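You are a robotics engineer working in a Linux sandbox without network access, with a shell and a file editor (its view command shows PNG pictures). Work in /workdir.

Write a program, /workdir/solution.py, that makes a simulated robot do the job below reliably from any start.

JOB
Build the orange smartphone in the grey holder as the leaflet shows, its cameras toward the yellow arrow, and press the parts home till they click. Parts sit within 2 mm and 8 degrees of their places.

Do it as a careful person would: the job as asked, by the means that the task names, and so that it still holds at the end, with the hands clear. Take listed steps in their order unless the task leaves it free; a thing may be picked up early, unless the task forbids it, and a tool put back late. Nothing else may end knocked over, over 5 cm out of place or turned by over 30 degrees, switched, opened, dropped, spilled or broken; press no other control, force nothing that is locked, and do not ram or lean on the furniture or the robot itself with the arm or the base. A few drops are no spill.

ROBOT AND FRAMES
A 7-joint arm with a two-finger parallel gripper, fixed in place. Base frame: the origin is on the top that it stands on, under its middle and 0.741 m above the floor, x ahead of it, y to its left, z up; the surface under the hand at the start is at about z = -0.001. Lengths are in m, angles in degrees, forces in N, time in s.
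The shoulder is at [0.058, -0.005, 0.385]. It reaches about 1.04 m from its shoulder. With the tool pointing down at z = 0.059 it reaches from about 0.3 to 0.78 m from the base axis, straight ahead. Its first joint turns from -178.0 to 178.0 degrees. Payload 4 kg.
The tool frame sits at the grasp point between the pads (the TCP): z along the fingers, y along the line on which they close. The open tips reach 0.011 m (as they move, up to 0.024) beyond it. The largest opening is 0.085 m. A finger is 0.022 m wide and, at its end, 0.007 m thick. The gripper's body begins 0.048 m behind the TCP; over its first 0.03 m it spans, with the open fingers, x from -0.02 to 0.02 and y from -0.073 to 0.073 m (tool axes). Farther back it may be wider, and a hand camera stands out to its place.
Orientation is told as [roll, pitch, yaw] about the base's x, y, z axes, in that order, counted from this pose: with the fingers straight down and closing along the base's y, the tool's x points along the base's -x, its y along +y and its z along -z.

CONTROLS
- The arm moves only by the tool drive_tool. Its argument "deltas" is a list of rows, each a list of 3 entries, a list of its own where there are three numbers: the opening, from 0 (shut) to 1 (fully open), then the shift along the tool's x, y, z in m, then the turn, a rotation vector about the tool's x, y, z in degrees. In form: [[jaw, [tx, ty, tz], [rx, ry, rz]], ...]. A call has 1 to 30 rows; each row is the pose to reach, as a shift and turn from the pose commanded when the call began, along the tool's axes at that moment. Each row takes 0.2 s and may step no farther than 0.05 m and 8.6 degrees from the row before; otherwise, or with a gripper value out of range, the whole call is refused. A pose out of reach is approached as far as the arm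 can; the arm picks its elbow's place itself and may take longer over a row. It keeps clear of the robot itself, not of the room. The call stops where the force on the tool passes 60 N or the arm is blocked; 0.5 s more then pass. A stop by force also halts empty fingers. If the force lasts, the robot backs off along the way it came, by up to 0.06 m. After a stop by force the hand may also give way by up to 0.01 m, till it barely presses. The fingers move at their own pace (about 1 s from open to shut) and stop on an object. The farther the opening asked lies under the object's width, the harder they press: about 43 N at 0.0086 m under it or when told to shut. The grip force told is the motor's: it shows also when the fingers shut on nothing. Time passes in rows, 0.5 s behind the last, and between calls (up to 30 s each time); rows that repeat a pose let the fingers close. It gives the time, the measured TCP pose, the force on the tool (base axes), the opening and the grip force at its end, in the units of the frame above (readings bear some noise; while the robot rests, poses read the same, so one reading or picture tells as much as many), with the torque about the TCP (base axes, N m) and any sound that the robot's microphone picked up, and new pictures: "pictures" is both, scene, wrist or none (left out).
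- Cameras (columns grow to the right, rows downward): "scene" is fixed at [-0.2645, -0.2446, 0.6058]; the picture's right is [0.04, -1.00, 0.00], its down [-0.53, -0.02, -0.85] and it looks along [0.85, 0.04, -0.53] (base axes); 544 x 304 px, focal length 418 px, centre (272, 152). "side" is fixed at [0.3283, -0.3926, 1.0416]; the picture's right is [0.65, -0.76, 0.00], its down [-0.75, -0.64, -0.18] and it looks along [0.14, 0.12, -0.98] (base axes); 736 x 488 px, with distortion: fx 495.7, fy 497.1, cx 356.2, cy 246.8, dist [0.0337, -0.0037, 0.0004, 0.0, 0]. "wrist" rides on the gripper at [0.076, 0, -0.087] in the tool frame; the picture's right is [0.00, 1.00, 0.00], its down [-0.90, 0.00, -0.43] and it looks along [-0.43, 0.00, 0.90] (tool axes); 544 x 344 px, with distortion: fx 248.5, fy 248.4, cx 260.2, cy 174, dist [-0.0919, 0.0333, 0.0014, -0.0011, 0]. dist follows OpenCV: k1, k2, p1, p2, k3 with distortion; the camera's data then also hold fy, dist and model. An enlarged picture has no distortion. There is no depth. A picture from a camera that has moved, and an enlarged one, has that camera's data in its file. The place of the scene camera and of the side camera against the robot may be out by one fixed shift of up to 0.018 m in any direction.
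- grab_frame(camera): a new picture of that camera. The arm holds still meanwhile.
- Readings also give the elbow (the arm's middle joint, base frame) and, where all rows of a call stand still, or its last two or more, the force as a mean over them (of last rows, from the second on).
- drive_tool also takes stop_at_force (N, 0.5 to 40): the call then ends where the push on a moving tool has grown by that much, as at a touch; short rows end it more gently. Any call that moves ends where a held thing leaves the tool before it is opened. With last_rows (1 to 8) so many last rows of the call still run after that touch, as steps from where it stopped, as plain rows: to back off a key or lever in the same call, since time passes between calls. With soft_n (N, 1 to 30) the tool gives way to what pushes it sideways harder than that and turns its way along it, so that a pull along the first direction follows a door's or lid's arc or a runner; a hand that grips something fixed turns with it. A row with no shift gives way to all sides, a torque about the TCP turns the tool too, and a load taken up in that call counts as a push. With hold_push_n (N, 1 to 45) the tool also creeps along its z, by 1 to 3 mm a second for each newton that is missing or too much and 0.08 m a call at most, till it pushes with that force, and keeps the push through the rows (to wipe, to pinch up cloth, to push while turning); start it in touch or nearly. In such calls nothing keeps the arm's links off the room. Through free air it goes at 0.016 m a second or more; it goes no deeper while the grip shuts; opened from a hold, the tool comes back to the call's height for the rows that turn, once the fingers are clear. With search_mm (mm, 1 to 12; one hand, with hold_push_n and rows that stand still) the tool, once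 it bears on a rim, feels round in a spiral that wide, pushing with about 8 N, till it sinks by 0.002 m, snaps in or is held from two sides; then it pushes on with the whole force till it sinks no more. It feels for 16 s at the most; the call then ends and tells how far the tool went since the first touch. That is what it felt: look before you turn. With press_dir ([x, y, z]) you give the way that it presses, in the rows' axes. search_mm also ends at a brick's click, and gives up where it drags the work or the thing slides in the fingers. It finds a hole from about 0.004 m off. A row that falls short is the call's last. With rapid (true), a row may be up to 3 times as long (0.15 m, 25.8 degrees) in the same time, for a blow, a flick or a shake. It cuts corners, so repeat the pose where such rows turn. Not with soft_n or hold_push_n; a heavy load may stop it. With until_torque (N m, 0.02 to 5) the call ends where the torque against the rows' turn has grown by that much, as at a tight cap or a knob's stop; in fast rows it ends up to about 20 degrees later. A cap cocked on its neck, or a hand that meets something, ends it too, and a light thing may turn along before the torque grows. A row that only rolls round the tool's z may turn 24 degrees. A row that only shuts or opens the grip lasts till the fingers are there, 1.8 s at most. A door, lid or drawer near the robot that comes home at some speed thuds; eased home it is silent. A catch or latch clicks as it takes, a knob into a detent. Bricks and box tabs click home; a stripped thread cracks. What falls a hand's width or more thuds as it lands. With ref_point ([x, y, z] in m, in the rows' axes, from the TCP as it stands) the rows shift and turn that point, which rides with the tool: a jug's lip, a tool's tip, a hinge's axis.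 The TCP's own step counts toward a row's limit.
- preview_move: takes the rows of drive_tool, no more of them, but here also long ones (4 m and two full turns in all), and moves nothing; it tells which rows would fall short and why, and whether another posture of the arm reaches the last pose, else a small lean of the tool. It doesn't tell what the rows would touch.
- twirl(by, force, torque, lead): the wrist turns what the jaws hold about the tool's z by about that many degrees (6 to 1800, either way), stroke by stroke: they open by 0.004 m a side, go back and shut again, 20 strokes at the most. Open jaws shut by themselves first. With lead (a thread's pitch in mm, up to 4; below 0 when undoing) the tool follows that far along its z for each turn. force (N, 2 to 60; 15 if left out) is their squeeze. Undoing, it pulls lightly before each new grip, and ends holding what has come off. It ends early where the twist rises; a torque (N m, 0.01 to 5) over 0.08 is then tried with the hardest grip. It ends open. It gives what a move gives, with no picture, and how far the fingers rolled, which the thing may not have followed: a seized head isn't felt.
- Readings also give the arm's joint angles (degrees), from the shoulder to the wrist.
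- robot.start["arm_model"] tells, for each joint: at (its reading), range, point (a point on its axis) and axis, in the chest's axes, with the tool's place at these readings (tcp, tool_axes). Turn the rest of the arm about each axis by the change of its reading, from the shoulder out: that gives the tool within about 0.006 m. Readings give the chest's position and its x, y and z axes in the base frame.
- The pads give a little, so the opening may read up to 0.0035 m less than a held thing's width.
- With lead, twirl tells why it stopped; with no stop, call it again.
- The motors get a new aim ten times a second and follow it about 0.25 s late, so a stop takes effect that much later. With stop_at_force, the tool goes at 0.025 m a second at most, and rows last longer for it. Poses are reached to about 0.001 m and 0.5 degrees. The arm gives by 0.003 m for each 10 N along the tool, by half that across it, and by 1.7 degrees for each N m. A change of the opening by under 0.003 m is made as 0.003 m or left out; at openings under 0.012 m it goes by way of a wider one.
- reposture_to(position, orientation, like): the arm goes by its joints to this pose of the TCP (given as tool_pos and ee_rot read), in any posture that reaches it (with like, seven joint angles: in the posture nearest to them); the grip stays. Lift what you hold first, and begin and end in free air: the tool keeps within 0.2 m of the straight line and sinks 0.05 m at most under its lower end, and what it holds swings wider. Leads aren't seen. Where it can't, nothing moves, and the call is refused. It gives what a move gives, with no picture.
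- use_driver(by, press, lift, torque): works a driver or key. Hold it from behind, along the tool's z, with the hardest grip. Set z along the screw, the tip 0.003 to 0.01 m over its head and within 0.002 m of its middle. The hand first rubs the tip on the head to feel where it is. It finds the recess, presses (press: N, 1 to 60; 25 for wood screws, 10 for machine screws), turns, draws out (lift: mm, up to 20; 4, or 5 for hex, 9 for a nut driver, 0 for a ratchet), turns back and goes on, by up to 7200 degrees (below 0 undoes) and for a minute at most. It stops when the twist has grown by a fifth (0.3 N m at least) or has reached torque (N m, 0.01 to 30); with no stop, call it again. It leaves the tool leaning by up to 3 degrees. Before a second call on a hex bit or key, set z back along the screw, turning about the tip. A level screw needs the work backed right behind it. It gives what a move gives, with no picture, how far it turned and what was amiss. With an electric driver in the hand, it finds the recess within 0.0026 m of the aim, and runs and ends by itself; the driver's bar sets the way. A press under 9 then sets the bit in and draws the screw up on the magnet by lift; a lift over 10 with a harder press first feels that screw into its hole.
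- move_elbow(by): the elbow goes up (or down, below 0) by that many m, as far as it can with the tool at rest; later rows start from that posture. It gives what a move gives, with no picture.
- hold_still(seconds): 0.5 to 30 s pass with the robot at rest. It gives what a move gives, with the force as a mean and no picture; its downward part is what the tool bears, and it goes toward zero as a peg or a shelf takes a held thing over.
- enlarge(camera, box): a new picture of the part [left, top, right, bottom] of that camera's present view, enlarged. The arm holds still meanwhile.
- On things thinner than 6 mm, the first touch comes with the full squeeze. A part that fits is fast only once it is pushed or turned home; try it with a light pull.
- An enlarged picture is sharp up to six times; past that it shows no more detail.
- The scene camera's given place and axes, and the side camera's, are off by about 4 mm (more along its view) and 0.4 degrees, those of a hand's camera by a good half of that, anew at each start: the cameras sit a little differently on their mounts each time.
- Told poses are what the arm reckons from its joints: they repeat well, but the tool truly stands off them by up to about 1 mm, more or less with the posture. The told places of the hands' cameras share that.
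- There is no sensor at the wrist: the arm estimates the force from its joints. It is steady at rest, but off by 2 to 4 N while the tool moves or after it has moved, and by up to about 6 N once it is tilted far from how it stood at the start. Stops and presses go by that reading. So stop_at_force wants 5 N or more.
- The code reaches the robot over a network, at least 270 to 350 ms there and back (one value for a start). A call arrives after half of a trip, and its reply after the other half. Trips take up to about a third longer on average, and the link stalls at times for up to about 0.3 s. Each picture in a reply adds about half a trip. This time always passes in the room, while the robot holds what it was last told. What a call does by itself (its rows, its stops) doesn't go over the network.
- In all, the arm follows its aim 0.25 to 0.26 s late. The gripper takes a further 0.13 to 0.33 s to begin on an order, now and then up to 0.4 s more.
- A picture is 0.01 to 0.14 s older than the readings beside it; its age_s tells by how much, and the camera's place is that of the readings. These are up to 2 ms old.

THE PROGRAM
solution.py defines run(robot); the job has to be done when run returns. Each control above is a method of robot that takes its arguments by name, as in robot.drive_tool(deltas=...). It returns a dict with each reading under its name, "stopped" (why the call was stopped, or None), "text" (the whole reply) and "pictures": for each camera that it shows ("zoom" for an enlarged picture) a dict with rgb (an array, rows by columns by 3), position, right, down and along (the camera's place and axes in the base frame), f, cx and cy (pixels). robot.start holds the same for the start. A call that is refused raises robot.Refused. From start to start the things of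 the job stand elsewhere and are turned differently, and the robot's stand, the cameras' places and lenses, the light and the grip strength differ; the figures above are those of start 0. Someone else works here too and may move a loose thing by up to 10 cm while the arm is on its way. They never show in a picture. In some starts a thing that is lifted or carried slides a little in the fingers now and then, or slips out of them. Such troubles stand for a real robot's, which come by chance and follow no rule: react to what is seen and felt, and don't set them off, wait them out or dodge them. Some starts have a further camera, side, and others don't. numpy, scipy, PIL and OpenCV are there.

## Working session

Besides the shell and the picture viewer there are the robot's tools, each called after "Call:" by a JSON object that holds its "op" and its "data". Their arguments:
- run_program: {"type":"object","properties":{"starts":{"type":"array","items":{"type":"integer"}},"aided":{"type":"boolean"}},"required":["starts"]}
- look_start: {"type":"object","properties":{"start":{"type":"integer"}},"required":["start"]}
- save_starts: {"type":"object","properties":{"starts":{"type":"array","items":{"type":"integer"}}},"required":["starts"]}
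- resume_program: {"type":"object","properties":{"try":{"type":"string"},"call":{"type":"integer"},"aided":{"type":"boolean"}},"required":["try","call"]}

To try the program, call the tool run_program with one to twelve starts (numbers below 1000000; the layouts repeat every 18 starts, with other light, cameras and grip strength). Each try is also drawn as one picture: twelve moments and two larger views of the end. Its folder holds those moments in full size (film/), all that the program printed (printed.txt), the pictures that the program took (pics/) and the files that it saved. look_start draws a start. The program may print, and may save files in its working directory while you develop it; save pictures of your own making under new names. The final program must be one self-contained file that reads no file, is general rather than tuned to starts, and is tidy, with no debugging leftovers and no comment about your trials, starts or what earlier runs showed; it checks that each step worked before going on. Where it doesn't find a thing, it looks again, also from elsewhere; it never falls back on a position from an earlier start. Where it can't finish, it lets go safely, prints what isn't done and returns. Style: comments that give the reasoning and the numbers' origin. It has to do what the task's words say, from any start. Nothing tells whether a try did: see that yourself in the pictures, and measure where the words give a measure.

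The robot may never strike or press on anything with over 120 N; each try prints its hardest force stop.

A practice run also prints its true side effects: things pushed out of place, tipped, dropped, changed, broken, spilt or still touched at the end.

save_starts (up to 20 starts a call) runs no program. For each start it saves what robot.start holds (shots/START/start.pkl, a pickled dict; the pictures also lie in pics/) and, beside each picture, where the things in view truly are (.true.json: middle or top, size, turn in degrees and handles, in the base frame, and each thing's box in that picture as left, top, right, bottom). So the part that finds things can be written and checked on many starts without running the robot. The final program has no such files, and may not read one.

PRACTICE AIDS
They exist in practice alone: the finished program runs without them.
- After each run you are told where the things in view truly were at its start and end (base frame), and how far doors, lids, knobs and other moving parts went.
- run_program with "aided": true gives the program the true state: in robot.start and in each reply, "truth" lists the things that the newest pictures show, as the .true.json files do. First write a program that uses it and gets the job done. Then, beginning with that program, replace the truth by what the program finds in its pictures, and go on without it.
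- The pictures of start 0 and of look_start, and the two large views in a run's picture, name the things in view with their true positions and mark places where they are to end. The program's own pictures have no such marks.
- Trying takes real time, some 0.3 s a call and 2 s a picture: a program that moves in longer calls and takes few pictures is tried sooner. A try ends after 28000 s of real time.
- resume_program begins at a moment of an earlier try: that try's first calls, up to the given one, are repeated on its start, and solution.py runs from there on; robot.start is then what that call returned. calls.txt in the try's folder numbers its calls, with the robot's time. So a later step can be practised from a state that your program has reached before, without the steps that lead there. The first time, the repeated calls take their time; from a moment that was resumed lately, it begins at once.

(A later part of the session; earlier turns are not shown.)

```bash
cd /workdir && cat src/5_bench.py
```

```text
# ----------------------------------------------------------------- the bench

MAT, STAND = 3.8, 7.0  # a mat's thickness, and the height of the stands that carry the parts on it
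SURVEY = 310.0  # the TCP's height for looking round, above the leaflets
CARRY = 72.0  # the TCP's height above the table on the way, clear of the finished phone
LIKELY, SURE = 0.45, 0.7  # the least score of a thing that is partly hidden, and the most that another thing gets
TILE = 130.0  # so much of the table shows the smallest part well enough in one picture
CELL, REACH = 1.5, 800  # the size of a cell in the map of the table, and how many there are to each side
FLAT = (2, 2, 0.01, 0.1, 0.1, 5)  # how far off the pose of a level thing at a known height may be
AFAR = (4, 4, 1.5, 0.1, 0.1, 5)  # the same for a level thing seen from high up, whose size tells little of its height
LEVEL = (4, 4, 4, 0.1, 0.1, 5)  # the same for a level thing seen from close by
FREE = (6, 6, 6, 8, 8, 5)  # the same for a thing that lies anyhow
# Points on the outside of the hand and its camera, and of the wrist behind them, in the tool's axes.
HULL = np.array([(93, 0, -93), (80, 25, -85), (80, -25, -85), (-51, 0, -78), (45, 0, -150), (-45, 0, -150)]
                + [(0, side * y, z) for side in (1, -1) for y, z in ((45, -20), (70, -55), (45, -150))])
WRIST = np.array([(0, y, z) for y in (-55, 55) for z in (-230, -310, -390)])
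# What a wide view shows at a pixel: bare table; that or the kit's mats; that or anything that they surround.
BARE, FLOORING, LOW = range(3)


def floor_masks(view):
    """The table is the commonest colour with little red in it; the mats have still less."""
    tint = hue(cv2.blur(view.rgb, (3, 3)))[0]
    cool = tint[(tint[..., 0] < -0.1) & (tint[..., 1] > tint[..., 2] + 0.08)]
    table = np.median(cool, axis=0) if len(cool) else np.array([-0.3, 0.2, 0.1])
    bare = (norm(tint - table, axis=2) < 0.11).astype(np.uint8)
    plain = cv2.morphologyEx(bare | (tint[..., 0] < table[0]), cv2.MORPH_OPEN, np.ones((5, 5)))
    return cv2.medianBlur(bare, 3), cv2.morphologyEx(plain, cv2.MORPH_CLOSE, np.ones((19, 19))), binary_fill_holes(plain)


class Bench:
    """Finds things, and keeps track of where they are and where there is room."""

    def __init__(self, robot, arm):
        self.robot, self.arm = robot, arm
        self.at = {}  # the latest pose of each thing whose place is known
        self.last = {}  # where each lost part was last
        self.fallen = set()  # the parts that may not be face up
        self.shapes = {}  # the shape that each part shows
        self.stands = {}  # boxes round the stands that parts were taken from
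        self.mirages = []  # (part, pose) where a closer look did not find it
        self.overviews = []  # (wide view, its three masks)
        self.table = 0.0
        self.mats = np.zeros((2 * REACH + 1,) * 2)  # a map of the table; positive where the latest views show a mat

    def shape(self, part):
        return self.shapes.get(part, part)

    def note(self, part, shape, T):
        """The kit is laid out the way round that it goes in, so of like turns the one nearest to the holder's is taken."""
        if shape.folds:
            askew = yaw_of(T) - yaw_of(self.at[HOLDER])
            turn = wrap(askew, 360 / shape.folds) - askew
        elif tilt_of(T) > 10:  # a round part that leans is to be taken across its level diameter
            turn = np.degrees(np.arctan2(T[2, 1], T[2, 0]))
        else:  # and a level one square to the stands near it, or the fingers might take its own stand along
            nearest = min((box[0] for box in self.fixtures()), key=lambda P: apart(P, T))
            turn = (yaw_of(nearest) - yaw_of(T)) * (shape is part)
        self.at[part], self.shapes[part] = T @ level(yaw=turn), shape

    def lose(self, part, T):
        self.at.pop(part, None)
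        self.last[part] = T

    def find_holder(self):
        """The fixed cameras suggest where the holder is and the hand's camera confirms it."""
        def suggestions():
            for camera in sorted(set(self.robot.start["pictures"]) - {"wrist"}):
                view = View(self.robot.grab_frame(camera=camera)["pictures"][camera])
                yield from (s.T for s in spot(view, HOLDER, level(450, 0, self.table), 850)[:2] if s.score > 0.3)
            for bearing, distance in itertools.product((0, -40, 40, -80, 80), (400, 650)):
                yield level(yaw=bearing) @ level(distance, 0, self.table)

        for guess in suggestions():
            for sighting in spot(self.oversee(guess[:3, 3]), HOLDER, guess, 250, spread=(5, 5, 10, 0.1, 0.1, 5)):
                if sighting.score > 0.5:
                    self.at[HOLDER], self.table = flattened(sighting.T), sighting.T[2, 3]
                    return
        raise Trouble("the holder is not in sight")

    def oversee(self, point):
        """Takes a wide view from high above a point, or from as near to that as the arm gets."""
        arm = self.arm
        out = point[:2] - arm.shoulder[:2]
        place = arm.shoulder[:2] + out * np.clip(norm(out), 300, 670) / norm(out)
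        arm.jaw = 0
        arm.travel(arm.upright(*place, SURVEY, np.copysign(90, arm.joints[6])), SURVEY)
        view = arm.look()
        self.chart(view)
        return view

    def chart(self, view):
        masks = floor_masks(view)
        self.overviews.append((view, masks))
        mats = cv2.morphologyEx((masks[FLOORING] > masks[BARE]).astype(np.uint8), cv2.MORPH_OPEN,
                                cv2.getStructuringElement(cv2.MORPH_ELLIPSE, (13, 13)))
        (column, row), n = (view.T[:2, 3] / CELL).astype(int), 220
        points = lattice(level(column * CELL, row * CELL), n, CELL, self.table + MAT / 2)
        votes = cv2.remap(2.0 * mats - 1, view.pixels(points).astype(np.float32), None, cv2.INTER_LINEAR)
        window = self.mats[REACH + row - n:REACH + row + n + 1, REACH + column - n:REACH + column + n + 1]
        window += 0.6 * view.shows(points) * (votes - window)

    def tiles(self, near, half):
        """Enlarged pictures of the table round the holder, outward from `near`, each with the pose of its middle."""
        tiles = carry(self.at[HOLDER], [(x * TILE, y * TILE, 0) for x in range(-3, 4) for y in (-2, -1, 0, 1)])
        tiles = [near] + [t for t in tiles if norm(t[:2] - near[:2]) > 30]
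        while tiles:
            # The hand stays where it is for as long as that gives a good view of some tile.
            offsets = abs(carry(inv(self.arm.T), tiles))
            handy = (offsets[:, 0] < 55) & (offsets[:, 1] < 210) & (self.arm.T[2, 3] > SURVEY - 10)
            k = np.argmin(norm(tiles - near, axis=1) - 1000 * handy)
            tile = tiles.pop(k)
            if not handy[k]:
                try:
                    self.oversee(tile)
                except Trouble as trouble:
                    print(f"{trouble}; looking elsewhere")
                    continue
            middle = level(*tile[:2], self.table + 6, yaw_of(self.arm.T))
            yield self.arm.look(carry(middle, [(x, y, 0) for x in (-half, half) for y in (-half, half)])), middle

    def survey(self, parts):
        """Looks over the table until each of the parts has been seen clearly."""
        best = dict.fromkeys(sorted(parts, key=lambda part: -part.size.prod()), LIKELY)
        half = TILE / 2 + 20 + 0.7 * min(part.size.max() for part in parts)
        for view, middle in self.tiles(self.at[HOLDER][:3, 3], half):
            for sighting in (s for part in best if best[part] < SURE for s in spot(view, part, middle, half + 15, spread=AFAR)):
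                part, z = sighting.shape, np.clip(sighting.T[2, 3], self.table, self.table + MAT + STAND)
                T = view.slide(flattened(sighting.T), z)
                # Screws, pockets and chips look like small parts, and these like each other.
                unsure = [p for p in parts if best[p] < SURE or p.size.max() < 30]
                if not self.may_lie_at(T, LOW) or part.size.max() < 30 and not self.vacant(T[:3, 3], 0, *unsure):
                    continue
                rivals = [p for p in parts if p is part or p in self.at and apart(self.at[p], T) < 6]
                score, bar = sighting.seen_in(view), max(best[p] for p in rivals)
                if score < max(bar - 0.1, 0.3) or bar > 0.85:
                    continue
                close = self.arm.look(carry(T, part.corners(16)))
                score = max([s.seen_in(close) for s in spot(close, part, T, 5, 8, AFAR)], default=0)
                if score > bar:
                    for rival in rivals:
                        best[rival] = LIKELY
                        self.at.pop(rival, None)
                    best[part] = score
                    self.note(part, part, T)
            if min(best.values()) >= SURE:
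                return

    def may_lie_at(self, T, layer):
        """Rules out the pictures on the leaflets, and with FLOORING also other people's things."""
        return self.seen_against(T[None, :3, 3], layer).max() > 0 or apart(T, self.at[HOLDER]) < 100

    def credit(self, part, shape, T):
        """How far a sighting is to be believed, going by where it is."""
        # The top of another thing may look like the part; any patch of one colour may look like its plain back.
        patches = [(P @ level(face.x, face.y), face.w * face.h) for thing, P in self.at.items()
                   if thing is not part and apart(T, P) < 100 and (thing in (HOLDER, FRAME) or not self.covered(thing))
                   for face in (thing.faces[:1] if shape is part and thing is not HOLDER else thing.faces)]
        if shape is not part:
            patches += [(P @ level(*np.add(low, high) / 2), np.subtract(high, low)[:2].prod()) for P, low, high in self.fixtures()]
        twin = any(apart(T, P) < 5 and 0.35 < area / shape.size.prod() < 2 for P, area in patches)
        misled = sum(p is part and apart(T, P) < 5 for p, P in self.mirages)
        return self.may_lie_at(T, LOW if shape is part else FLOORING) * 0.55 ** twin * 0.85 ** misled

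    def search(self, part):
        """Finds a lost part, however it lies. What might be it is enlarged and read, outward from where it was."""
        near, half = self.last.get(part, self.at[HOLDER]), TILE / 2 + 12 + 0.7 * part.size.max()
        best, read = Sighting(0.4, None, None), []
        self.fallen.add(part)
        for k, (view, middle) in enumerate(self.tiles(near[:3, 3], half)):
            on_holder = apart(middle, self.at[HOLDER]) < half + 60
            hints = [s.T for z in (0, BED)[:1 + on_holder] for shape in [part] + part.overturned
                     for s in spot(view, shape, raised(middle, z), half + 15, spread=AFAR)
                     if s.score > (0.25 if shape is part else 0.45) and self.credit(part, shape, self.land(view, s.T)) > 0.6]
            hints += [T for T in blobs(view, part, middle, half) if apart(T, self.at[HOLDER]) > 30
                      and self.credit(part, part.overturned[0], self.land(view, T)) > 0.6 and self.vacant(T[:3, 3], 2, HOLDER)]
            for T in [self.land(view, T) for T in hints]:
                if best.score < 0.65 and not any(apart(T, P) < 6 for P in read):
                    read.append(T)
                    close = self.arm.look(carry(T, part.corners(16)))
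                    for sighting in self.readings(part, close, T, 6 + part.size.max() / 8):
                        P = self.land(close, flattened(sighting.T))
                        score = sighting.score * self.credit(part, sighting.shape, P) * (1 - apart(P, near) / 2000)
                        if score > best.score:
                            best = Sighting(score, P, sighting.shape)
            if best.score > (0.65 if k < 4 else 0.55):
                break
        if best.T is None:
            raise Trouble(f"the {part.name} is not in sight")
        self.note(part, part, best.T)  # how it lies is left to a closer look
        if best.shape is part and best.score > SURE:
            self.fallen.discard(part)

    def land(self, view, T):
        """Moves a pose along the line of sight onto whatever is known to be there."""
        ray = np.array([view.slide(T, self.table + z) for z in np.arange(36.5, -1, -1)])
        return ray[np.argmax(self.depths(ray[:, :3, 3], None) > 0)]

    def readings(self, part, view, T, radius):
        """How a part may lie within `radius` of T, going by one picture; the likeliest way comes first."""
        low = flattened(self.land(view, T))
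        heights = {3 * round(z / 3) for z in (T[2, 3], low[2, 3], self.table + MAT + STAND)}
        flat = [view.slide(flattened(T), z) for z in heights]
        leaning = [raised(low, 4) @ level(yaw=yaw) @ pose(turn=(0, tilt, 0)) for yaw in range(0, 360, 45)
                   for tilt in (20, 40, 58) if np.sin(np.radians(tilt)) * part.size.min() < BED]
        found = []
        # A plain shape also fits the outline of the part face up, so it has to fit much better.
        ways = [([part], flat + [T] * int(tilt_of(T) > 3), FREE, 1), ([part], leaning, FREE, 0.9),
                (part.overturned[:1], flat, FREE, 0.8), (part.overturned[1:], flat, LEVEL, 0.78)]
        for shapes, guesses, spread, weight in ways if part in self.fallen else ways[:2]:
            if not any(s.score > SURE and s.shape is part for s in found):
                found += [Sighting(s.score * weight, s.T, shape) for shape in shapes for guess in guesses
                          for s in spot(view, shape, guess, radius, spread=spread)[:1]
                          if shape is not part or part not in self.fallen or shows_face(view, part, s.T)]
        return sorted((s for s in found if s.score > LIKELY), key=lambda s: -s.score)

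    def examine(self, part):
        """Measures a loose part from close by, however it lies and whatever it lies on; returns the view."""
        arm, T = self.arm, self.at[part]
        self.lose(part, T)
        view = arm.look(carry(T, part.corners(16)))
        found = self.readings(part, view, T, 16)
        if not found:
            self.mirages.append((part, T))
            raise Trouble(f"the {part.name} is not where it was")
        T, shape = found[0].T, found[0].shape
        if shape is part and tilt_of(T) > 10 and part.size.max() < 30:
            # In one picture a small thing's tilt looks like its mirror image; a second picture tells them apart.
            here = arm.T
            arm.move(arm.within_reach(pose(45 * flattened(here)[:3, 0]) @ here))
            views = [view, arm.look(carry(T, part.corners(16)))]
            arm.move(here)
            T = max((fit(part, views, s.T, FREE, 2) for s in found[:8] if s.shape is part), key=lambda f: f[1])[0]
        if shape is not part:  # a bare outline tells little of the distance
            T = flattened(fit(shape, [view], self.land(view, flattened(T)), FLAT, 2)[0])
        # The tilt of a small thing is uncertain: it counts only if it lifts a corner noticeably.
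        elif np.ptp(carry(T, shape.corners())[::2, 2]) < 1.5 or tilt_of(T) < 1.5:
            T = flattened(fit(shape, [view], flattened(T), LEVEL)[0])
            T = view.slide(T, max(T[2, 3], self.table))
            self.fallen.discard(part)
        if shape in part.overturned[1:]:
            T, shape = on_side(view, part, shape, T), part
        self.note(part, shape, T)
        return view

    def fixtures(self):
        return [(self.at[HOLDER], low, high) for low, high in HOLDER_BOXES] + list(self.stands.values())

    def covered(self, part):
        return self.overlap(carry(self.at[part], [(0, 0, part.height)]), part) > 0

    def depths(self, points, but):
        """How far each point would have to rise to be clear of the table, the mats and all things but one."""
        column, row = np.clip(points[:, :2] / CELL + REACH + 0.5, 0, 2 * REACH).astype(int).T
        depths = self.table + MAT * (self.mats[row, column] > 0) - points[:, 2]
        boxes = self.fixtures() + [self.shape(thing).box(T, 0.3) for thing, T in self.at.items() if thing not in (HOLDER, but)]
        span = norm(np.ptp(points, axis=0)) + 110
        for T, low, high in boxes:
            if norm(T[:2, 3] - points[0, :2]) < span:
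                q = carry(inv(T), points)
                over = ((q[:, :2] > low[:2]) & (q[:, :2] < high[:2])).all(1) & (tilt_of(T) < 50 or q[:, 2] > low[2])
                sunk = T is self.at.get(FRAME) and np.max([face.depth(q[over]) for face in FRAME.faces[2:]], 0) > 1
                depths[over] = np.maximum(depths[over], high[2] - (RIM - FLOOR) * sunk - q[over, 2])
        return depths

    def overlap(self, points, but):
        return self.depths(points, but).max()

    def vacant(self, points, margin, *but):
        """Whether points, seen from above, are `margin` clear of all known things but some."""
        return np.all([(abs(carry(inv(flattened(T)), points)[..., :2]) > self.shape(thing).size / 2 + margin).any(-1)
                       for thing, T in self.at.items() if thing not in but], 0)

    def seen_against(self, points, layer):
        """For each wide view, 1 where it shows a point against that layer, -1 against anything else, 0 if not at all."""
        votes = []
        for view, masks in self.overviews:
            column, row = np.moveaxis(np.clip(view.pixels(points), 0, view.shape - 1).round().astype(int), -1, 0)
            votes.append(view.shows(points) * (2 * masks[layer][row, column].astype(int) - 1))
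        return np.array(votes)

    def bare(self, points, but=None):
        return (self.seen_against(points, BARE).sum(0) > 0) & self.vacant(points, 3, but)

    def doubts(self, T):
        """How many points of the hand would be where the camera has not seen through to the table."""
        return (self.seen_against(carry(T, HULL), LOW).max(0) < 1).sum()

    def roomy(self, T, but):
        """Whether a hand that leans far has only low things under it, and only flooring where it comes close."""
        points = carry(T, np.vstack([HULL, WRIST]))
        below, heights = points * (1, 1, 0) + (0, 0, self.table), points[:, 2] - self.table
        return (((self.seen_against(below, LOW).max(0) > 0) | (heights > 280))
                & ((self.seen_against(below, FLOORING).max(0) > 0) | (heights > 50))
                & (self.bare(below, but) | (heights > MAT + STAND + 10))).all()
```

```bash
cd /workdir && sed -n 1,300p src/6_job.py
```

```text
# ------------------------------------------------------------------- the job

PLAY = 2.5  # between a part and each open pad
BITE = 4.2  # with less of a part's side between them, the chamfered tips tend to ride up over it
SQUEEZE = 9.0  # an opening so far under a part's width gives the full grip
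LEANS = sorted([*range(-20, 20, 4), *range(20, 61, 5)], key=abs)  # the camera is on the high side above 0
OVER = (65, -57)  # the utmost leans at which the hand's body, and its camera, still clear the table


class Grip:
    """A way to hold a part.

    The pads close along the y axis of `origin`, a pose in the part's axes. The hand is shifted along
    the pads and leant about that axis. The tips' lowest corner is `foot` above the origin.
    """

    def __init__(self, width, origin, shift, lean, foot, side=BITE):
        self.width, self.origin, self.shift, self.lean, self.side = width, origin, shift, lean, side
        angle, tip = np.radians(abs(lean)) + 1e-9, fingertip(width)
        # Leaning pads meet the part only on either side of their low corner; that stretch is centred.
        ahead, behind = min((side - foot) / np.tan(angle), 2 * PAD * np.cos(angle)), (side - foot) * np.tan(angle)
        middle = np.sign(lean) * (PAD * np.cos(angle) + (behind - ahead) / 2)
        self.T = origin @ pose((shift - middle, 0, foot + PAD * np.sin(angle)), (0, lean, 0)) @ DOWN @ level(z=-tip)
        # The fingers' outline as (distance from the pad, height above the tip), from gripping to open.
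        play, half = PLAY * (width > 0), PAD + 0.8 * (abs(lean) < 15)
        outline = [(0.5, 0.9), (1.4, 0), (2.6, 0), (3.8, 0)] + [
            (u + play, h) for u, h in ((3.8, 0), (5.4, 1.6), (7, 3.2), (10, 10), (17, 25))]
        self.points = carry(self.T, [(x, s * (width / 2 + u), tip - h) for u, h in outline for s in (1, -1)
                                     for x in np.linspace(-half, half, 12)])

    def bite(self, edge):
        """How deep between the pads some 3 mm of an edge lie; its points are 1 mm apart."""
        x, _, z = carry(inv(self.T), edge).T
        inside = (PAD - abs(x)) * (1 if abs(self.lean) > 30 else 9)  # a pad that leans far bites with its side
        return np.sort(np.minimum(fingertip(self.width) - z, inside + 1.4 * (inside > 0)))[-4]


def handles(shape, face, T):
    """The four ways to grip a face of a shape that lies at T, each for a hand that stands as upright as it can.

    Yields the grip's origin, the width, the length, the height, and points along the top edge.
    """
    for yaw in (0, 90, 180, 270):
        length, width = (face.h, face.w) if yaw % 180 else (face.w, face.h)
        middle, top = level(face.x, face.y, 0, yaw), min(face.z + 0.3 + shape.legs * bool(yaw % 180), shape.height)
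        righted = pose(turn=(0, np.degrees(np.arctan2(*(T @ middle)[2, [0, 2]])), 0))
        x, _, z = carry(inv(righted), [(u * length / 2, 0, v) for u in (-1, 1) for v in (0, top)]).T
        straight = max(length / 2 - face.r, 1.5)
        edge = carry(middle, [(u, 0, top) for u in np.linspace(-straight, straight, int(2 * straight) + 1)])
        yield middle @ righted @ pose((x.mean(), 0, z.min())), width, length, np.ptp(z), edge


@dataclass
class Hold:
    """A part in the hand, and what is to become of it."""
    part: Model
    grip: Grip
    release: float  # the hand's lean if the part is laid aside
    direct: bool = False  # whether it can go straight to its seat
    T: np.ndarray = None  # its pose in the tool's axes


class Job:
    def __init__(self, robot):
        self.arm = Arm(robot)
        self.bench = Bench(robot, self.arm)
        self.at = self.bench.at
        self.hold = None
        self.built, self.clicked = [], []  # the steps that are done, and those of them that a catch holds
        self.tried = []  # the hand's poses in the latest grips, as long as they fail
        self.tosses = itertools.cycle((-48, -53, -43, -57))  # a small part that is turned over drops and may bounce back

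    def seat(self, step):
        return self.at[step.base] @ step.seat

    def travel(self, goal):
        self.arm.travel(goal, self.bench.table + CARRY)

    def above(self, T):
        return raised(T, max(self.bench.table + CARRY - T[2, 3], 12))

    def reaches(self, T):
        """Whether the arm gets to a pose and above it, short of the wrist's stops at 175 and 117 degrees."""
        arm, above = self.arm, self.above(T)
        return min(arm.leeway(T), arm.leeway(above)) > 4 and abs(arm.twist(T)) < 168 and arm.bend(above) < 105

    def feel(self, T, doubt):
        """Touches down with the shut fingers on a surface within `doubt` of the tips' pose T; returns its height."""
        arm = self.arm
        arm.jaw = 0
        self.travel(raised(T @ DOWN, fingertip(0) + doubt + 2))
        if not arm.touch(2 * doubt + 8):
            raise Trouble("there is nothing under the fingers")
        return arm.T[2, 3] - fingertip(0)

    def prepare(self):
        """Finds the work, the true place of the hand's camera, and the holder's height."""
        arm, bench = self.arm, self.bench
        bench.find_holder()
        bench.survey([FRAME])
        if FRAME not in self.at:
            bench.search(FRAME)
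        # The shut fingers stand out against the frame, and show where the camera sits on the hand.
        self.travel(arm.within_reach(arm.upright(*self.at[FRAME][:2, 3], bench.table + CARRY)))
        sides = np.array([[0, 0, 1, PAD], [1, 0, 0, 0], [0, 1, 0, 3.6], [0, 0, 0, 1.0]])
        view = arm.look(carry(arm.T @ sides, FINGERS.corners(8)))
        view.boxes = []
        sightings = spot(view, FINGERS, arm.T @ sides, 8, 0, (4, 4, 4, 0.01, 0.01, 0.01))
        if not sightings:
            raise Trouble("the camera does not make out the fingers")
        arm.mount = pose(sides[:3, 3] - (inv(arm.T) @ sightings[0].T)[:3, 3]) @ arm.mount
        # The fingers are too small to tell the camera's distance well. The frame tells it, once it is touched.
        bench.examine(FRAME)
        height = self.feel(level(*carry(self.at[FRAME], (0, 0, FLOOR)), yaw_of(arm.T)), 4) - FLOOR
        arm.rise(12)
        bench.examine(FRAME)
        ray = sides[:3, 3] - arm.mount[:3, 3]
        arm.mount = pose(ray / ray[2] * (self.at[FRAME][2, 3] - height)) @ arm.mount
        bench.table = self.feel(arm.upright(*carry(self.at[HOLDER], (0, 0, BED))) @ DOWN, 12) - BED
        self.at[HOLDER][2, 3] = bench.table
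        arm.move(arm.within_reach(raised(arm.T, 110) @ level(-30)))
        sightings = spot(arm.look(), HOLDER, self.at[HOLDER], 20, 10, FLAT)
        if not sightings or sightings[0].score < 0.4:
            raise Trouble("the holder is not where it seemed")
        self.at[HOLDER] = flattened(sightings[0].T)
        bench.survey([step.part for step in STEPS[1:]])

    def grips(self, part, leans):
        """The ways to take a part as it lies, each with the first of `leans` that works, and their costs."""
        arm, bench, T, shape = self.arm, self.bench, self.at[part], self.bench.shape(part)
        ground = carry(T, shape.corners())[:, 2].min()
        on_stand = ground > bench.table + MAT + 2.5 and bench.vacant(T[:3, 3], 0, *(set(self.at) - {HOLDER}))
        # Off its stand the port board is too thin for the tips, and is taken by the sides of its socket.
        face = shape.faces[1 if shape is PORT_BOARD and not on_stand and tilt_of(T) < 8 else 0]
        for origin, width, length, side, edge in handles(shape, face, T):
            if tilt_of(T @ origin) > 40 or face is PORT_BOARD.faces[1] and width != face.w:
                continue
            within = max(length / 2 - face.r - PAD, PAD - length / 2, 5.5)
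            shifts = {s * shift for shift in (0, within / 2, within, length / 2 - face.r + PAD - 4.5) for s in (1, -1)}
            for shift, foot in itertools.product(shifts, {np.clip(side - BITE, -1.7, limit) for limit in (0.3, side)}):
                for lean in leans if width < OPEN - 10 else ():
                    grip = Grip(width, origin, shift, lean, foot, side)
                    hand, points = T @ grip.T, carry(T, grip.points)
                    if lean and foot > 0.3 or not self.reaches(hand):
                        continue
                    lift = max(bench.overlap(points, part), ground - STAND * on_stand - points[:, 2].min(),
                               (shape.height_at(grip.points) - grip.points[:, 2]).max(), 0)
                    bite, doubts = grip.bite(edge - lift * T[2, :3]), bench.doubts(hand)
                    if bite > 1.6 and doubts < 7 and bench.overlap(carry(hand, HULL), part) - lift < -2:
                        failed = sum(apart(hand, P) < 15 and abs(wrap(yaw_of(inv(hand) @ P), 180)) < 20 for P in self.tried)
                        flimsy = shape.legs and width < length  # by the edges of a bracket's thin plate
                        yield grip, (0.3 * abs(shift) / within + 2 * (abs(shift) > within) + abs(shift) / 40
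                                     + abs(lean - leans[0]) / 8 + tilt_of(T @ origin) / 6 + 0.3 * (foot > 0.3)
                                     + 3 * max(BITE - bite, 0) + lift / 10 + 0.4 * doubts + 2 * failed + 2 * flimsy
                                     + min(abs(arm.twist(hand) - arm.twist(arm.T)), 90) / 200)
                        break

    def plan(self, step):
        """The best way to take a part, or None if it is out of reach as it lies."""
        arm, bench, part, options = self.arm, self.bench, step.part, []
        T, shape = self.at[part], bench.shape(part)
        there = raised(self.seat(step), max(step.release - 0.15, 1.8))
        for grip, cost in self.grips(part, LEANS):
            flat = np.degrees(np.arctan2(grip.T[2, 0], -grip.T[2, 2]))
            if tilt_of(T) > 50:  # it is tipped far enough to topple, from the pads' lower corner
                options.append((cost + np.sign(flat) * (grip.shift / 5 - 1), Hold(part, grip, np.clip(flat, -52, 55))))
            options.append((cost + 14, Hold(part, grip, np.clip(flat, -25, max(grip.lean, 25)))))
            if shape is part and tilt_of(T) < 0.5 and abs(grip.lean) <= 12 and self.reaches(there @ grip.T):
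                drop = max(bench.overlap(carry(there, grip.points), part), 0)
                swing = abs(arm.twist(there @ grip.T) - arm.twist(T @ grip.T))
                options.append((cost + 1.5 * drop + 0.4 * bench.doubts(there @ grip.T) + swing / 600,
                                Hold(part, grip, grip.lean, direct=True)))
        # A part on its face is taken by a hand that leans one way, and let go leaning the other way.
        # That brings it only a little past the vertical, so it is turned end over end, and topples best if slender.
        for grip, cost in self.grips(part, OVER[:1]) if shape is part.overturned[0] else ():
            if bench.roomy(T @ grip.T, part):
                stout = part.height / part.size.prod() * grip.width
                options.append((cost - grip.shift / 5 + 15 * stout - 6 + abs(arm.twist(T @ grip.T)) / 60,
                                Hold(part, grip, OVER[1])))
        return min(options, key=lambda option: option[0])[1] if options else None

    def swing(self, part):
        """Draws the near end of a far part round, so that a leaning hand can take it by its sides."""
        arm, T = self.arm, flattened(self.at[part])
        if part.size[0] > part.size[1]:
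            T = T @ level(yaw=90)
        width, length = sorted(part.size)
        across, along, _ = np.sign(carry(inv(T), arm.shoulder))
        start = level(*carry(T, (-across * (width / 2 + 18), along * 0.38 * length, 0)))
        poses = (start @ Grip(0, level(yaw=arm.heading(start @ DOWN)), 0, lean, 16, 16).T for lean in LEANS)
        goal = next((P for P in poses if self.reaches(raised(P, -16))), None)
        if goal is None:
            self.bench.mirages.append((part, T))
        else:
            arm.jaw = 0
            self.travel(goal)
            arm.touch(26)
            arm.rise(4.5)  # the first 2.5 mm only unload the joints
            arm.drive(line(arm.T, pose(T[:3, 0] * across * (16 + 0.3 * length)) @ arm.T, 4), stop_at_force=12)
            arm.move(self.above(arm.T))
        self.bench.lose(part, T)

    def drag_out(self, part):
        """Drags a part that the fingers cannot get round to the most open ground near it."""
        arm, bench, T, shape = self.arm, self.bench, self.at[part], self.bench.shape(part)
        corners = carry(T, shape.corners(-2))
        foot = level(*corners.mean(0)[:2], corners[:, 2].min() + 1.2)
        corners[:, 2] = foot[2, 3]
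        around = lattice(foot, 6, (part.size.max() / 2 + 12) / 6).reshape(-1, 3)
        self.tried, ways = [], []
        bench.mirages.append((part, T))
        self.put_finger_on(part, raised(foot, np.ptp(carry(T, shape.corners())[:, 2]) - 1.2 - part.height), 15)
        for yaw in range(0, 360, 15):
            for shift in carry(level(yaw=yaw), [(far, 0, 0) for far in range(10, 121, 5)]):
                crowding = (bench.depths(around + shift, part) > 0).mean()
                blocked = (bench.depths(corners + shift, part) > 0).mean()
                ways.append((crowding + blocked + norm(shift) / 500 + (arm.leeway(pose(shift) @ arm.T) < 10), *shift))
                if blocked > 0.3:
                    break
        shift, start = pose(min(ways)[1:]), raised(arm.T, -1.5)
        bench.lose(part, shift @ T)
        arm.drive([start, start] + line(start, shift @ start, 5), rest=1, stop_at_force=12)
        arm.rise(20)

    def approach(self, step):
        """Goes above a part until a look from there confirms the way to take it; returns that way and the view."""
        arm, bench, part, view = self.arm, self.bench, step.part, None
        for k in range(10):
            if part not in self.at:
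                bench.search(part)
            hold = self.plan(step)
            if hold is None and norm(arm.wrist(arm.upright(*self.at[part][:3, 3]))) > arm.spans[1] - 30:
                self.swing(part)
                continue
            if view and (hold is None or len(self.tried) > 2):
                self.drag_out(part)
                view = None
                continue
            goal = self.above(self.at[part] @ hold.grip.T if hold else arm.upright(*self.at[part][:3, 3]))
            if hold and view and arm.is_at(goal, 16):
                return hold, view
            arm.jaw = min(hold.grip.width + 30, OPEN) if hold else OPEN  # out of the camera's way
            self.travel(goal)
            T, shape = self.at[part], bench.shape(part)
            view = bench.examine(part)
            moved = abs(carry(inv(T) @ self.at[part], shape.corners()) - shape.corners()).max()
            if hold and k > 1 and bench.shape(part) is shape and moved < k + 1:  # two ways may be equally good
                return hold, view
        raise Trouble(f"there is no way to take the {part.name}")

    def pick(self, step):
        arm, bench, part = self.arm, self.bench, step.part
        hold, view = self.approach(step)
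        T, shape, grip = self.at[part], bench.shape(part), hold.grip
        points = carry(T, grip.points)
        ground = points[:, 2].min() + bench.overlap(points, part)
        start = raised(T @ grip.T, max(ground - points[:, 2].min(), 0) + 4)
        arm.jaw = grip.width + 2 * PLAY
        arm.follow(line(arm.T, raised(start, grip.side + 4)) + [raised(start, grip.side + 2), raised(start, grip.side - 1), start])
        # The camera is vague about heights, so the open fingers feel for the ground, unless another part is there.
        if bench.vacant(points, 0, part, HOLDER).all() and arm.touch(STAND + 14):
            tips = carry(arm.T, [(x, y * (arm.opening / 2 + 2.6), fingertip(arm.opening))
                                 for x in (-PAD, PAD) for y in (-1, 1)])[:, 2]
            ground = min(tips.mean(), tips.min() + 0.2)
        stand = ground + STAND - part.legs * (shape is part)  # legs hang over a stand
        under_tips = max(shape.height_at(grip.points).max(), 0)
        small, sink = part.size.max() < 30, 0
        # The heights that it may lie at, each with a bias: a small part that has never been moved is on its stand.
        heights = [(ground - under_tips, 0), (stand, -4 * (small and part not in bench.stands)),
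                   (T[2, 3] + bench.overlap(carry(T, shape.corners(-1)[::2]), part), 2)]
        height, _ = min(heights, key=lambda h: abs(h[0] - T[2, 3]) + h[1])
        if tilt_of(T) < 0.5 and abs(height - T[2, 3]) < (2.5 if shape is part and not small else 6):
            T = self.at[part] = flattened(fit(shape, [view], view.slide(T, height), FLAT)[0])
            if height == stand:
                half = np.append(part.size * (0.3, 0.4) + 0.4, 0)  # a stand is 0.6 by 0.8 of its part
                bench.stands.setdefault(part, (raised(T, ground + STAND - height), -half, half))
        else:  # its pose is too uncertain: it is laid flat first; a small part is also taken as low down as may be
            hold.direct, sink = False, 8 if small else 0.8
        lift = ground - carry(T, grip.points)[:, 2].min() + 0.1
        arm.settle(raised(T @ grip.T, max(lift, -sink)), carry(inv(grip.T), shape.corners()), (0.45, 0.45, 0.25))
        hold.T, self.hold = inv(arm.T) @ T, hold
        self.tried.append(arm.T)
        arm.grip(grip.width + 1.5)
        if under_tips:  # tips that bear down ride up less readily over the rounded socket
            arm.rise(-4)
        arm.grip(grip.width - SQUEEZE)
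        if abs(arm.opening - grip.width + 0.3) > 1.4:
            raise Trouble(f"the fingers missed the {part.name}")
        arm.drive([raised(arm.T, 2), raised(arm.T, 5)] + line(raised(arm.T, 5), self.above(arm.T), 10))
        del self.at[part], self.tried[:]

    def check_hold(self, view):
        """Measures how the part sits in the hand. The pads centre it, but it may slide along them."""
        arm, hold = self.arm, self.hold
        planned = inv(hold.grip.T)
        guess = arm.T @ planned @ flattened(hold.grip.T @ hold.T)
        for sighting in spot(view, hold.part, guess, 5, 3, (2, 2, 0.01, 0.5, 0.5, 2)):
            T = inv(arm.T) @ sighting.T
            if sighting.score > 0.3 and abs(T[1, 3] - planned[1, 3]) < 1 and arm.opening > hold.grip.width - 2:
                hold.T = T
```

```bash
cd /workdir && sed -n 301,600p src/6_job.py
```

```text
                return
        raise Trouble(f"the {hold.part.name} does not sit in the fingers")

    def let_go(self):
        arm, hold = self.arm, self.hold
        self.at[hold.part], self.hold = arm.T @ hold.T, None
        arm.grip(hold.grip.width + 2 * PLAY - 1)
        # A part that is tipped topples toward the hand, which therefore backs off along the fingers.
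        back = hold.grip.side + 9 + hold.part.size.max() / 2 * (tilt_of(arm.T) > 45)
        arm.drive(line(arm.T, arm.T @ level(z=-back) if tilt_of(arm.T) > 45 else raised(arm.T, back), 10))

    def can_turn_over(self, T):
        """Whether a hand that leans all the way could take something from about T."""
        hands = (T @ Grip(0, np.eye(4), shift, OVER[0], 0).T for shift in (-10, 10))
        return all(self.reaches(hand) and self.bench.roomy(hand, None) for hand in hands)

    def lay_aside(self):
        """Lays the held part on bare table, where the hand can take it again as it likes."""
        arm, bench, hold, part = self.arm, self.bench, self.hold, self.hold.part
        turning = hold.release == OVER[1]
        hand = pose(turn=(0, next(self.tosses) if turning and part.size.max() < 30 else hold.release, 0)) @ DOWN
        corners = carry(hand @ hold.T, bench.shape(part).corners())
        body = np.vstack([carry(inv(hold.grip.T), hold.grip.points), HULL + (0, 0, 3)])
        extent = np.ptp(corners, axis=0)
        # It topples from its lowest edge, and then takes up more room on that side.
        fall = np.hypot(extent[0], extent[2]) - extent[0]
        way = np.sign(corners[:, 0].mean() - corners[corners[:, 2].argmin(), 0])
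        hand = level(*-corners.mean(0)[:2] - (way * fall / 2, 0), -min(*corners[:, 2], *carry(hand, body)[:, 2])) @ hand
        half = (extent + (fall, 0, 0)) / 2 + (12 if part.size.max() > 80 else 22)
        footprint = lattice(np.eye(4), 7, 1 / 7).reshape(-1, 3) * half
        still_overturned = bench.shape(part) is part.overturned[0] and not turning

        def fits(place):
            return (self.reaches(place @ hand) and bench.bare(carry(place, footprint)).all()
                    and (-26 < hold.release < 46 or bench.roomy(place @ hand, None))
                    and (not still_overturned or self.can_turn_over(place)))

        points = carry(self.at[HOLDER], [(x, y, 0) for x in range(-300, 401, 15) for y in range(-300, 141, 15)])
        places = [arm.upright(*point, twist) @ DOWN for point in points[bench.bare(points)]
                  if arm.leeway(raised(arm.upright(*point), 25)) > 25 for twist in range(-125, 126, 25)]
        places.sort(key=lambda place: apart(place, arm.T) + 2 * abs(arm.twist(place @ DOWN) - arm.twist(arm.T)))
        places = list(itertools.islice(filter(fits, places), 40))
        if not places:
            raise Trouble(f"there is no room to lay the {part.name} down")
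        place = min(places, key=lambda place: bench.doubts(place @ hand))
        arm.travel(raised(place @ hand, 14), bench.table + CARRY + fall)
        arm.touch(14 if turning else 24)  # the camera is not to touch
        self.let_go()
        if abs(hold.release - hold.grip.lean) > 40 or tilt_of(self.at[part]) > 5:
            bench.note(part, part, place)  # it has toppled, and how is left to the next look
            bench.fallen.add(part)

    def locate(self, base, view):
        """Measures the thing that a part goes onto. What is built on it helps, though each part may sit a little off."""
        base = FRAME if base is MAIN_BOARD else base  # too little of the board shows beside a shield
        on_it = [step for step in STEPS if step.part in self.at and step.base in (base, MAIN_BOARD) and step.part is not base]
        things = [base] + [step.part for step in on_it if step in self.built and base is FRAME]
        views = [view.behind([step.part.box(self.at[step.part], 0.6) for step in on_it if step.part is not thing])
                 for thing in things]
        seats = [inv(self.at[base]) @ self.at[thing] for thing in things]

        def measure(guess):
            def sights(x):
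                moves = [level(dx, dy, 0, yaw) for dx, dy, yaw in x.reshape(-1, 3)]
                return [(view, thing, guess @ moves[0] @ seat @ move)
                        for view, thing, seat, move in zip(views, things, seats, [np.eye(4)] + moves[1:])]

            x, shares = adjust(sights, [1, 1, 1] + [0.12, 0.12, 0.6] * (len(things) - 1), reaches([view], guess, 1.2))
            return sum(np.square(shares)), sights(x)[0][2]

        # The frame has 1.5 mm of play in the holder, and a fit may stick on the wrong one of two near edges.
        score, T = max((measure(self.at[base] @ level(*shift)) for shift in ((0, 0), (1, 1), (1, -1), (-1, 1), (-1, -1))),
                       key=lambda result: result[0] * 0.8 ** apart(result[1], self.at[base]))
        if score < 0.1 and base is not HOLDER:  # which is screwed down
            raise Trouble(f"the {base.name} is not where it was")
        self.at[base] = T
        for step in self.built:
            if step.part not in (base, FRAME):
                self.at[step.part] = self.seat(step)

    def place(self, step):
        arm, hold, part = self.arm, self.hold, step.part

        def aim():
            there = raised(self.seat(step), step.hover)
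            fingers = carry(there @ inv(hold.T) @ inv(hold.grip.T), hold.grip.points)
            return raised(there, max(self.bench.overlap(fingers, part) + 0.35, 0))

        hidden = part is COVER  # it hides the frame, which is therefore measured from beside it
        self.travel(arm.within_reach(raised(aim(), 7) @ inv(hold.T) @ level(0, 75 * hidden, -20 * hidden)))
        if hidden:
            view = arm.look(carry(self.at[step.base], step.base.corners(3)))
            self.locate(step.base, view.behind([part.box(arm.T @ hold.T, 1)]))
            arm.move(raised(aim(), 7) @ inv(hold.T))
        for k in range(10):
            view = arm.look(carry(aim(), part.corners(24)))
            self.check_hold(view)
            if not hidden:
                self.locate(step.base, view.behind([part.box(arm.T @ hold.T, 1)]))
            # The seats leave 0.3 mm all round, and the bevels a little more.
            miss = abs(carry(inv(aim()) @ arm.T @ hold.T, part.corners()) - part.corners()).max(0)
            if k and miss[:2].max() < 0.22 + 0.02 * k and miss[2] < 0.6 + 0.1 * k:
                break
            goal, corners, entry = aim() @ inv(hold.T), carry(hold.T, part.corners()), aim()[:3, :3] @ step.entry
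            arm.jog(goal, corners, (0.13, 0.13, 0.35), entry)
            arm.settle(goal, corners, (0.3, 0.3, 0.35), entry)
        if step.hover > step.release + 2:
            arm.touch(step.hover - step.release)
        self.let_go()

    def look_down_on(self, thing, T):
        """A picture from almost straight above; the larger the thing, the farther up and aside the fingers go."""
        arm, size = self.arm, thing.size.max()
        arm.jaw = 0
        over = level(*T[:2, 3], self.bench.table + CARRY + 0.55 * max(size - 25, 0), yaw_of(arm.T)) @ DOWN
        if tilt_of(arm.T) > 15 or abs(arm.twist(over)) > 165 or apart(arm.T, over) > 150:
            over = arm.upright(*over[:3, 3], np.clip(arm.twist(arm.T), -120, 120))
        self.travel(arm.within_reach(over @ level(-45)))
        return arm.look(carry(T, thing.corners(max(20 - size / 8, 5))))

    def inspect(self, step):
        """Measures a part near its seat; returns how far its middle, and its worst corner, are from their places."""
        part, seat = step.part, self.seat(step)
        view = self.look_down_on(part, seat)
        sightings = spot(view, part, raised(seat, max(step.proud, 0.5)), 10, 25, FLAT)
        if not sightings or sightings[0].score < LIKELY:
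            self.at[part] = seat
            self.bench.examine(part)
            raise Trouble(f"the {part.name} does not lie flat at its seat")
        self.bench.note(part, part, flattened(sightings[0].T))
        if part is not COVER:
            self.locate(step.base, view)
        miss = inv(self.seat(step)) @ self.at[part]
        return norm(miss[:2, 3]), abs(carry(miss, part.corners()) - part.corners())[:, :2].max()

    def put_finger_on(self, part, T, turns=90):
        """Touches the middle of a part that lies at about T; returns how much higher it truly lies."""
        arm, top = self.arm, FLOOR if part is FRAME else part.height
        grips = [Grip(0, level(yaw=yaw), shift, 0, top) for yaw in range(0, 360, turns) for shift in (0, -3.5, 3.5, -7, 7)]
        grip = min(grips, key=lambda g: (
            100 * (not self.reaches(T @ g.T)) + 5 * max(self.bench.overlap(carry(T, g.points), part) + 1.9, 0)
            + abs(g.shift) / 20 + abs(arm.twist(T @ g.T) - arm.twist(arm.T)) / 200))
        return self.feel(raised(T @ grip.T @ DOWN, -fingertip(0)), 3) - T[2, 3] - top

    def nudge(self, step, wiggle):
        """Drags a part to its seat under a fingertip, which bears on it with about 4 N more than a touch."""
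        arm, T = self.arm, self.at[step.part]
        self.put_finger_on(step.part, T)
        seat, start = self.seat(step), raised(arm.T, -1.5)
        end = raised(seat, T[2, 3] - seat[2, 3]) @ inv(T) @ start
        circle = [level(0.9 * np.cos(t), 0.9 * np.sin(t)) @ end for t in np.repeat(np.linspace(0, 2 * np.pi, 7), 2)]
        arm.drive([start, start] + line(start, end, 0.7, 2)[:22] + [end], rest=1)
        if wiggle:
            arm.drive(circle + [end])
        arm.rise(12)

    def press(self, step, clicks):
        """Presses a part with the shut fingers; returns whether it is home. `clicks` were heard before its own."""
        arm, part, seat = self.arm, step.part, self.seat(step)
        proud = self.put_finger_on(part, raised(seat, 1.4)) + 1.4
        start, sent, clicked = arm.T, np.zeros(3), False
        if part is FRAME and abs(proud) < 1:
            self.at[FRAME][2, 3] = seat[2, 3] + proud
        # A catch needs up to 45 N, and clicks half way in, so one more step follows. A loose part is only made sure of.
        while not clicked and arm.force[2] < (52 if step.proud else 12) and sent[2] > -38:
            clicked = arm.clicks > clicks
            # The joints give so that the tips drift sideways as they press; each step takes that back.
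            move = np.append(start[:2, 3] - arm.T[:2, 3] + arm.force[:2] / 8, -3 if arm.force[2] < 40 else -2)
            arm.drive([pose(move) @ arm.T], rest=1)
            sent += move
        relieved = pose(-sent) @ arm.T
        arm.drive(line(arm.T, relieved, 8) + [raised(relieved, 8)])
        return arm.clicks > clicks or proud < 0.6

    def seat_part(self, step):
        """Gets a part that lies at its seat home."""
        arm, clicks, play, misses = self.arm, self.arm.clicks, 1.0 * (step.part is FRAME), []
        while True:
            middle, corner = self.inspect(step)
            if (arm.clicks > clicks or middle < 0.8 + play and corner < 1.0 + play) and self.press(step, clicks):
                break
            if len(misses) > 3 or len(misses) > 1 and middle > max(1.5, 0.8 * misses[-2]):
                raise Trouble(f"the {step.part.name} does not go home as it lies")
            self.nudge(step, wiggle=bool(misses) or middle < 0.8)
            misses.append(middle)
        self.built.append(step)
        if arm.clicks > clicks:
            self.clicked.append(step)
            self.at[step.part] = self.seat(step)

    def audit(self):
        """Parts without a catch may have been knocked out of their pockets; those no longer count as built."""
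        def score(step, view):
            seat = self.seat(step)
            return max([s.score for s in spot(view, step.part, seat, 3, 6, FLAT) if apart(s.T, seat) < 1.2], default=0)

        view = self.look_down_on(FRAME, self.at[FRAME])
        self.locate(FRAME, view)
        for step in self.built[1:]:
            # In the wide picture an empty pocket may pass for a steel part.
            if not (step in self.clicked or self.bench.covered(step.part) or score(step, view) > 0.85
                    or score(step, self.arm.look(carry(self.seat(step), step.part.corners(16)))) > LIKELY):
                print(f"the {step.part.name} has left its seat")
                self.built.remove(step)
                self.bench.lose(step.part, self.seat(step))

    def lies_at_seat(self, step):
        miss = inv(self.seat(step)) @ self.at[step.part]
        return norm(miss[:2, 3]) < 9 and abs(yaw_of(miss)) < 25 and step.part not in self.bench.fallen

    def fit_part(self, step):
        lost = step.part not in self.at
        if lost:
            self.bench.search(step.part)
        if not (lost and self.lies_at_seat(step)):
            self.pick(step)
            if not self.hold.direct:
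                self.lay_aside()
                return
            self.place(step)
        self.seat_part(step)
        if step.base in (FRAME, MAIN_BOARD) and step.part is not COVER:
            self.audit()

    def recover(self):
        """Gets the hand empty and clear after a step that went wrong."""
        arm, hold = self.arm, self.hold
        if hold and hold.part in self.at:
            self.hold = None
            arm.grip(hold.grip.width + 2 * PLAY)
        elif hold and (arm.opening < hold.grip.width - 3 or "left the tool" in str(arm.stopped)):
            self.hold = None
            self.bench.lose(hold.part, arm.T @ hold.T)
        arm.move(arm.within_reach(self.above(arm.T)))
        if self.hold:
            self.lay_aside()

    def attempt(self, action, *arguments):
        """Returns whether an action went through; if not, the hand is left clear for the next one."""
        try:
            if self.hold:
                self.recover()
            action(*arguments)
            return True
        except Trouble as trouble:
            print(trouble)
        with contextlib.suppress(Trouble):
            self.recover()
        return False

    def build(self):
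        if not any(self.attempt(self.prepare) for _ in range(3)):
            raise Trouble("the work could not be made out")
        tries = dict.fromkeys(STEPS, 0)
        while len(self.built) < len(STEPS):
            step = next(step for step in STEPS if step not in self.built)
            tries[step] += 1
            if tries[step] > 30:  # each go at turning a part over may take three
                raise Trouble(f"the {step.part.name} does not go in")
            self.attempt(self.fit_part, step)

    def withdraw(self):
        """Sets down whatever is still in the hand, and takes the hand away."""
        arm = self.arm
        if self.hold:
            arm.touch(arm.T[2, 3] - self.bench.table)
            self.let_go()
        arm.move(arm.within_reach(raised(arm.T, max(200 - arm.T[2, 3], 0))))


def run(robot):
    job = Job(robot)
    for stage in (job.build, job.withdraw):
        try:
            stage()
        except Trouble as trouble:
            print(f"Stopping: {trouble}.")
    missing = [step.part.name for step in STEPS if step not in job.built]
    print(f"Not fitted: {', '.join(missing)}." if missing else "The phone is built.")
```

```bash
cd /workdir && cat dev/s.py; cat dev/l.sh dev/w.sh dev/code.sh dev/build.sh; ls dev; cat dev/x14.py
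```

```text
#!/usr/bin/env python3
# summary of runs: s.py 022 [-q]
import sys,glob,re
for r in sorted(glob.glob(f'/workdir/runs/{sys.argv[1]}'+('' if 'start' in sys.argv[1] else '*'))):
    out=[r.split('/')[-1]]; lastF=0
    for l in open(r+'/log.txt'):
        l=re.sub(r'np.float64\(([^)]*)\)',r'\1',l.strip())
        if m:=re.match(r'# RES ====== (.*) call (\d+)',l): out.append(f'{m[2]} {m[1][:9]}:')
        elif m:=re.match(r"# RES plan .*'yaw', (\S+), 'shift', (\S+), 'lean', (\S+), 'foot (\S+)', 'turn', (\S+), 'doubts', (\d+)",l):
            out[-1]=re.sub(r' \(y[^)]*\)$','',out[-1])+f' (y{m[1]}'+(f' s{float(m[2]):.0f}' if float(m[2]) else '')+(f' L{m[3]}' if m[3]!='0' else '')+(' aside' if m[5]=='None' else ' aside'+m[5] if 'tip' in m[5] else '')+(f' d{m[6]}' if m[6]!='0' else '')+')'
        elif m:=re.match(r'# RES inspect .*\[(.*)\]',l): v=eval(m[1]); out[-1]+=f' [{v[0]:.1f} {v[1]:.1f} {v[3]:.0f}]'.replace('0.','.')
        elif m:=re.match(r'# RES feel .* off (\S+)',l): out[-1]+=f' z{float(m[1]):.1f}'
        elif m:=re.match(r'# RES survey (\d+) missing (.*) cpu',l): out[-1]+=f' SURVEY@{m[1]}{m[2]}'
        elif m:=re.match(r'# RES shift (\S+)',l): out[-1]+=f' ~{m[1]}'
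        elif l.startswith('# RES nudge'): out[-1]+=' NUDGE'
        elif l.startswith('# RES drag'): out[-1]+=' DRAG'
        elif l.startswith('# RES swing'): out[-1]+=' SWING'
        elif l.startswith('# RES drop'): out[-1]+=' DROP'
        elif m:=re.match(r'# RES search (\d+)',l): out[-1]+=f' S@{m[1]}'
        elif m:=re.match(r'# RES examine (\d+) (\d) \[(.*)\]',l): v=eval(m[3]); out[-1]+=(f' {("back","side","side")[int(m[2])-1]}@{m[1]}' if m[2]!='0' else f' tilt{v[4]:.0f}@{m[1]}' if v[4]>.5 else '')
        elif l.startswith('>>>'): out[-1]+=' !'+l[4:70].replace('; trying again','').replace('the ','')
        elif m:=re.search(r"^\d+ drive<(\w+).*F \[\S+ \S+ (\S+)\].*'heard': '([^']*)'",l): out[-1]+=f' {m[3]}@{float(m[2]):.0f}'+('' if m[1]=='press' else '/'+m[1])
    if '-q' in sys.argv: out=[o for k,o in enumerate(out) if k==0 or '!' in o or 'NUDGE' in o or 'pop' in o or 'aside' in o or (k+1<len(out) and out[k+1].split(':')[0].split(' ',1)[1]==o.split(':')[0].split(' ',1)[1])]
    print('\n'.join(out))
#!/bin/bash
# l.sh [run] [from to] : log of the run, compact
r=$(ls -d /workdir/runs/${1}* | head -1); sed -e 's/<run//g' -e 's/<<module>//' -e 's/, / /g' -e 's/  */ /g' -e 's/^\([0-9]*\) drive</\1 /' -e 's/np.float64(\([^)]*\))/\1/g' -e 's/<fit_part//; s/<_fp2//; s/<build//; s/<_look2//; s/<g / /; s/: the force on the tool changed b//' -e "s/'//g" $r/log.txt | awk -v a=${2:-0} -v b=${3:-99999} '/^[0-9]+ /{n=$1} n+0>=a && n+0<=b' | cut -c1-190
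#!/bin/bash
# w.sh run cols scale start:n ...   (n = call; the last picture at or before it; suffix r = raw)
rm -f /tmp/m.png
python3 - "$@" <<'P'
import sys,os,pickle,cv2,numpy as np
sys.path.insert(0,'/workdir/dev'); from mont import mont
ims=[]
for a in sys.argv[4:]:
    *R,s,n=a.split(":"); r=f"/workdir/runs/{(R or sys.argv[1:])[0]}_start{s}"; k=int(n.strip('r'))
    while not os.path.exists(f'{r}/v/{k}.pkl'): k-=1
    f=f'{r}/v/{k}.jpg'
    im=cv2.imread(f) if os.path.exists(f) and 'r' not in n else np.ascontiguousarray(pickle.load(open(f'{r}/v/{k}.pkl','rb'))['rgb'][...,::-1])
    im[:24,:130]=0; cv2.putText(im,f'{s}:{k}',(4,20),0,.8,(255,255,255),2); ims.append(im)
mont(ims,int(sys.argv[2]),'/tmp/m.png',float(sys.argv[3]))
P
#!/bin/bash
# code.sh state extra.py  < code
python3 -c "
import json,sys
json.dump({'state':'/workdir/runs/$1.pkl','code':sys.stdin.read()},open('/workdir/dev/cfg.json','w'))"
/workdir/dev/build.sh dev $2
#!/bin/bash
# build.sh final | dev [extra.py]
cd /workdir
if [ "$1" = final ]; then cat src/*.py > solution.py; else cat src/*.py $2 dev/wrap.py > solution.py; fi
python3 -m py_compile solution.py && wc -l solution.py
a.py
aud.py
base.py
build.sh
cfg.json
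close.py
code.sh
conf.py
crops.py
e1.py
e2.py
e3.py
e4.py
hand.py
hb.py
l.sh
load.py
loc.py
masks.py
mont.py
pb.py
recon.py
reg.py
resid.py
s.py
sub.py
sv.py
t.py
v.sh
vis.py
w.sh
wrap.py
x0.py
x1.py
x10.py
x11.py
x12.py
x13.py
x14.py
x2.py
x3.py
x4.py
x5.py
x6.py
x7.py
x8.py
x9.py

def run(robot):
    job = Job(robot); arm, bench = job.arm, job.bench
    job.prepare(); _N[0] = 0
    step = [x for x in STEPS if x.part is BATTERY][0]; seat = job.seat(step); job.at[BATTERY] = raised(seat, 1.4)
    arm.jaw = 0
    def snap(): return arm.look(carry(job.at[FRAME], FRAME.corners(10)))
    def report():
        view = job.look_down_on(FRAME, job.at[FRAME]); F = job.at[FRAME]
        s = spot(view, FRAME, F, 5, 3, FLAT); out = []
        for st in job.built[1:]:
            if not st.proud:
                S = spot(view, st.part, job.seat(st), 4, 6, FLAT)
                if not (S and S[0].score > LIKELY and apart(S[0].T, job.seat(st)) < 2): out.append(st.part.name)
        print('\n' * 30, 'OUT', out)
    exec(CFG['code'], globals() | locals())
LAST = [None]; _g = Arm.grip
def _g2(s, o): _g(s, o); LAST[0] = s.T
Arm.grip = _g2
```

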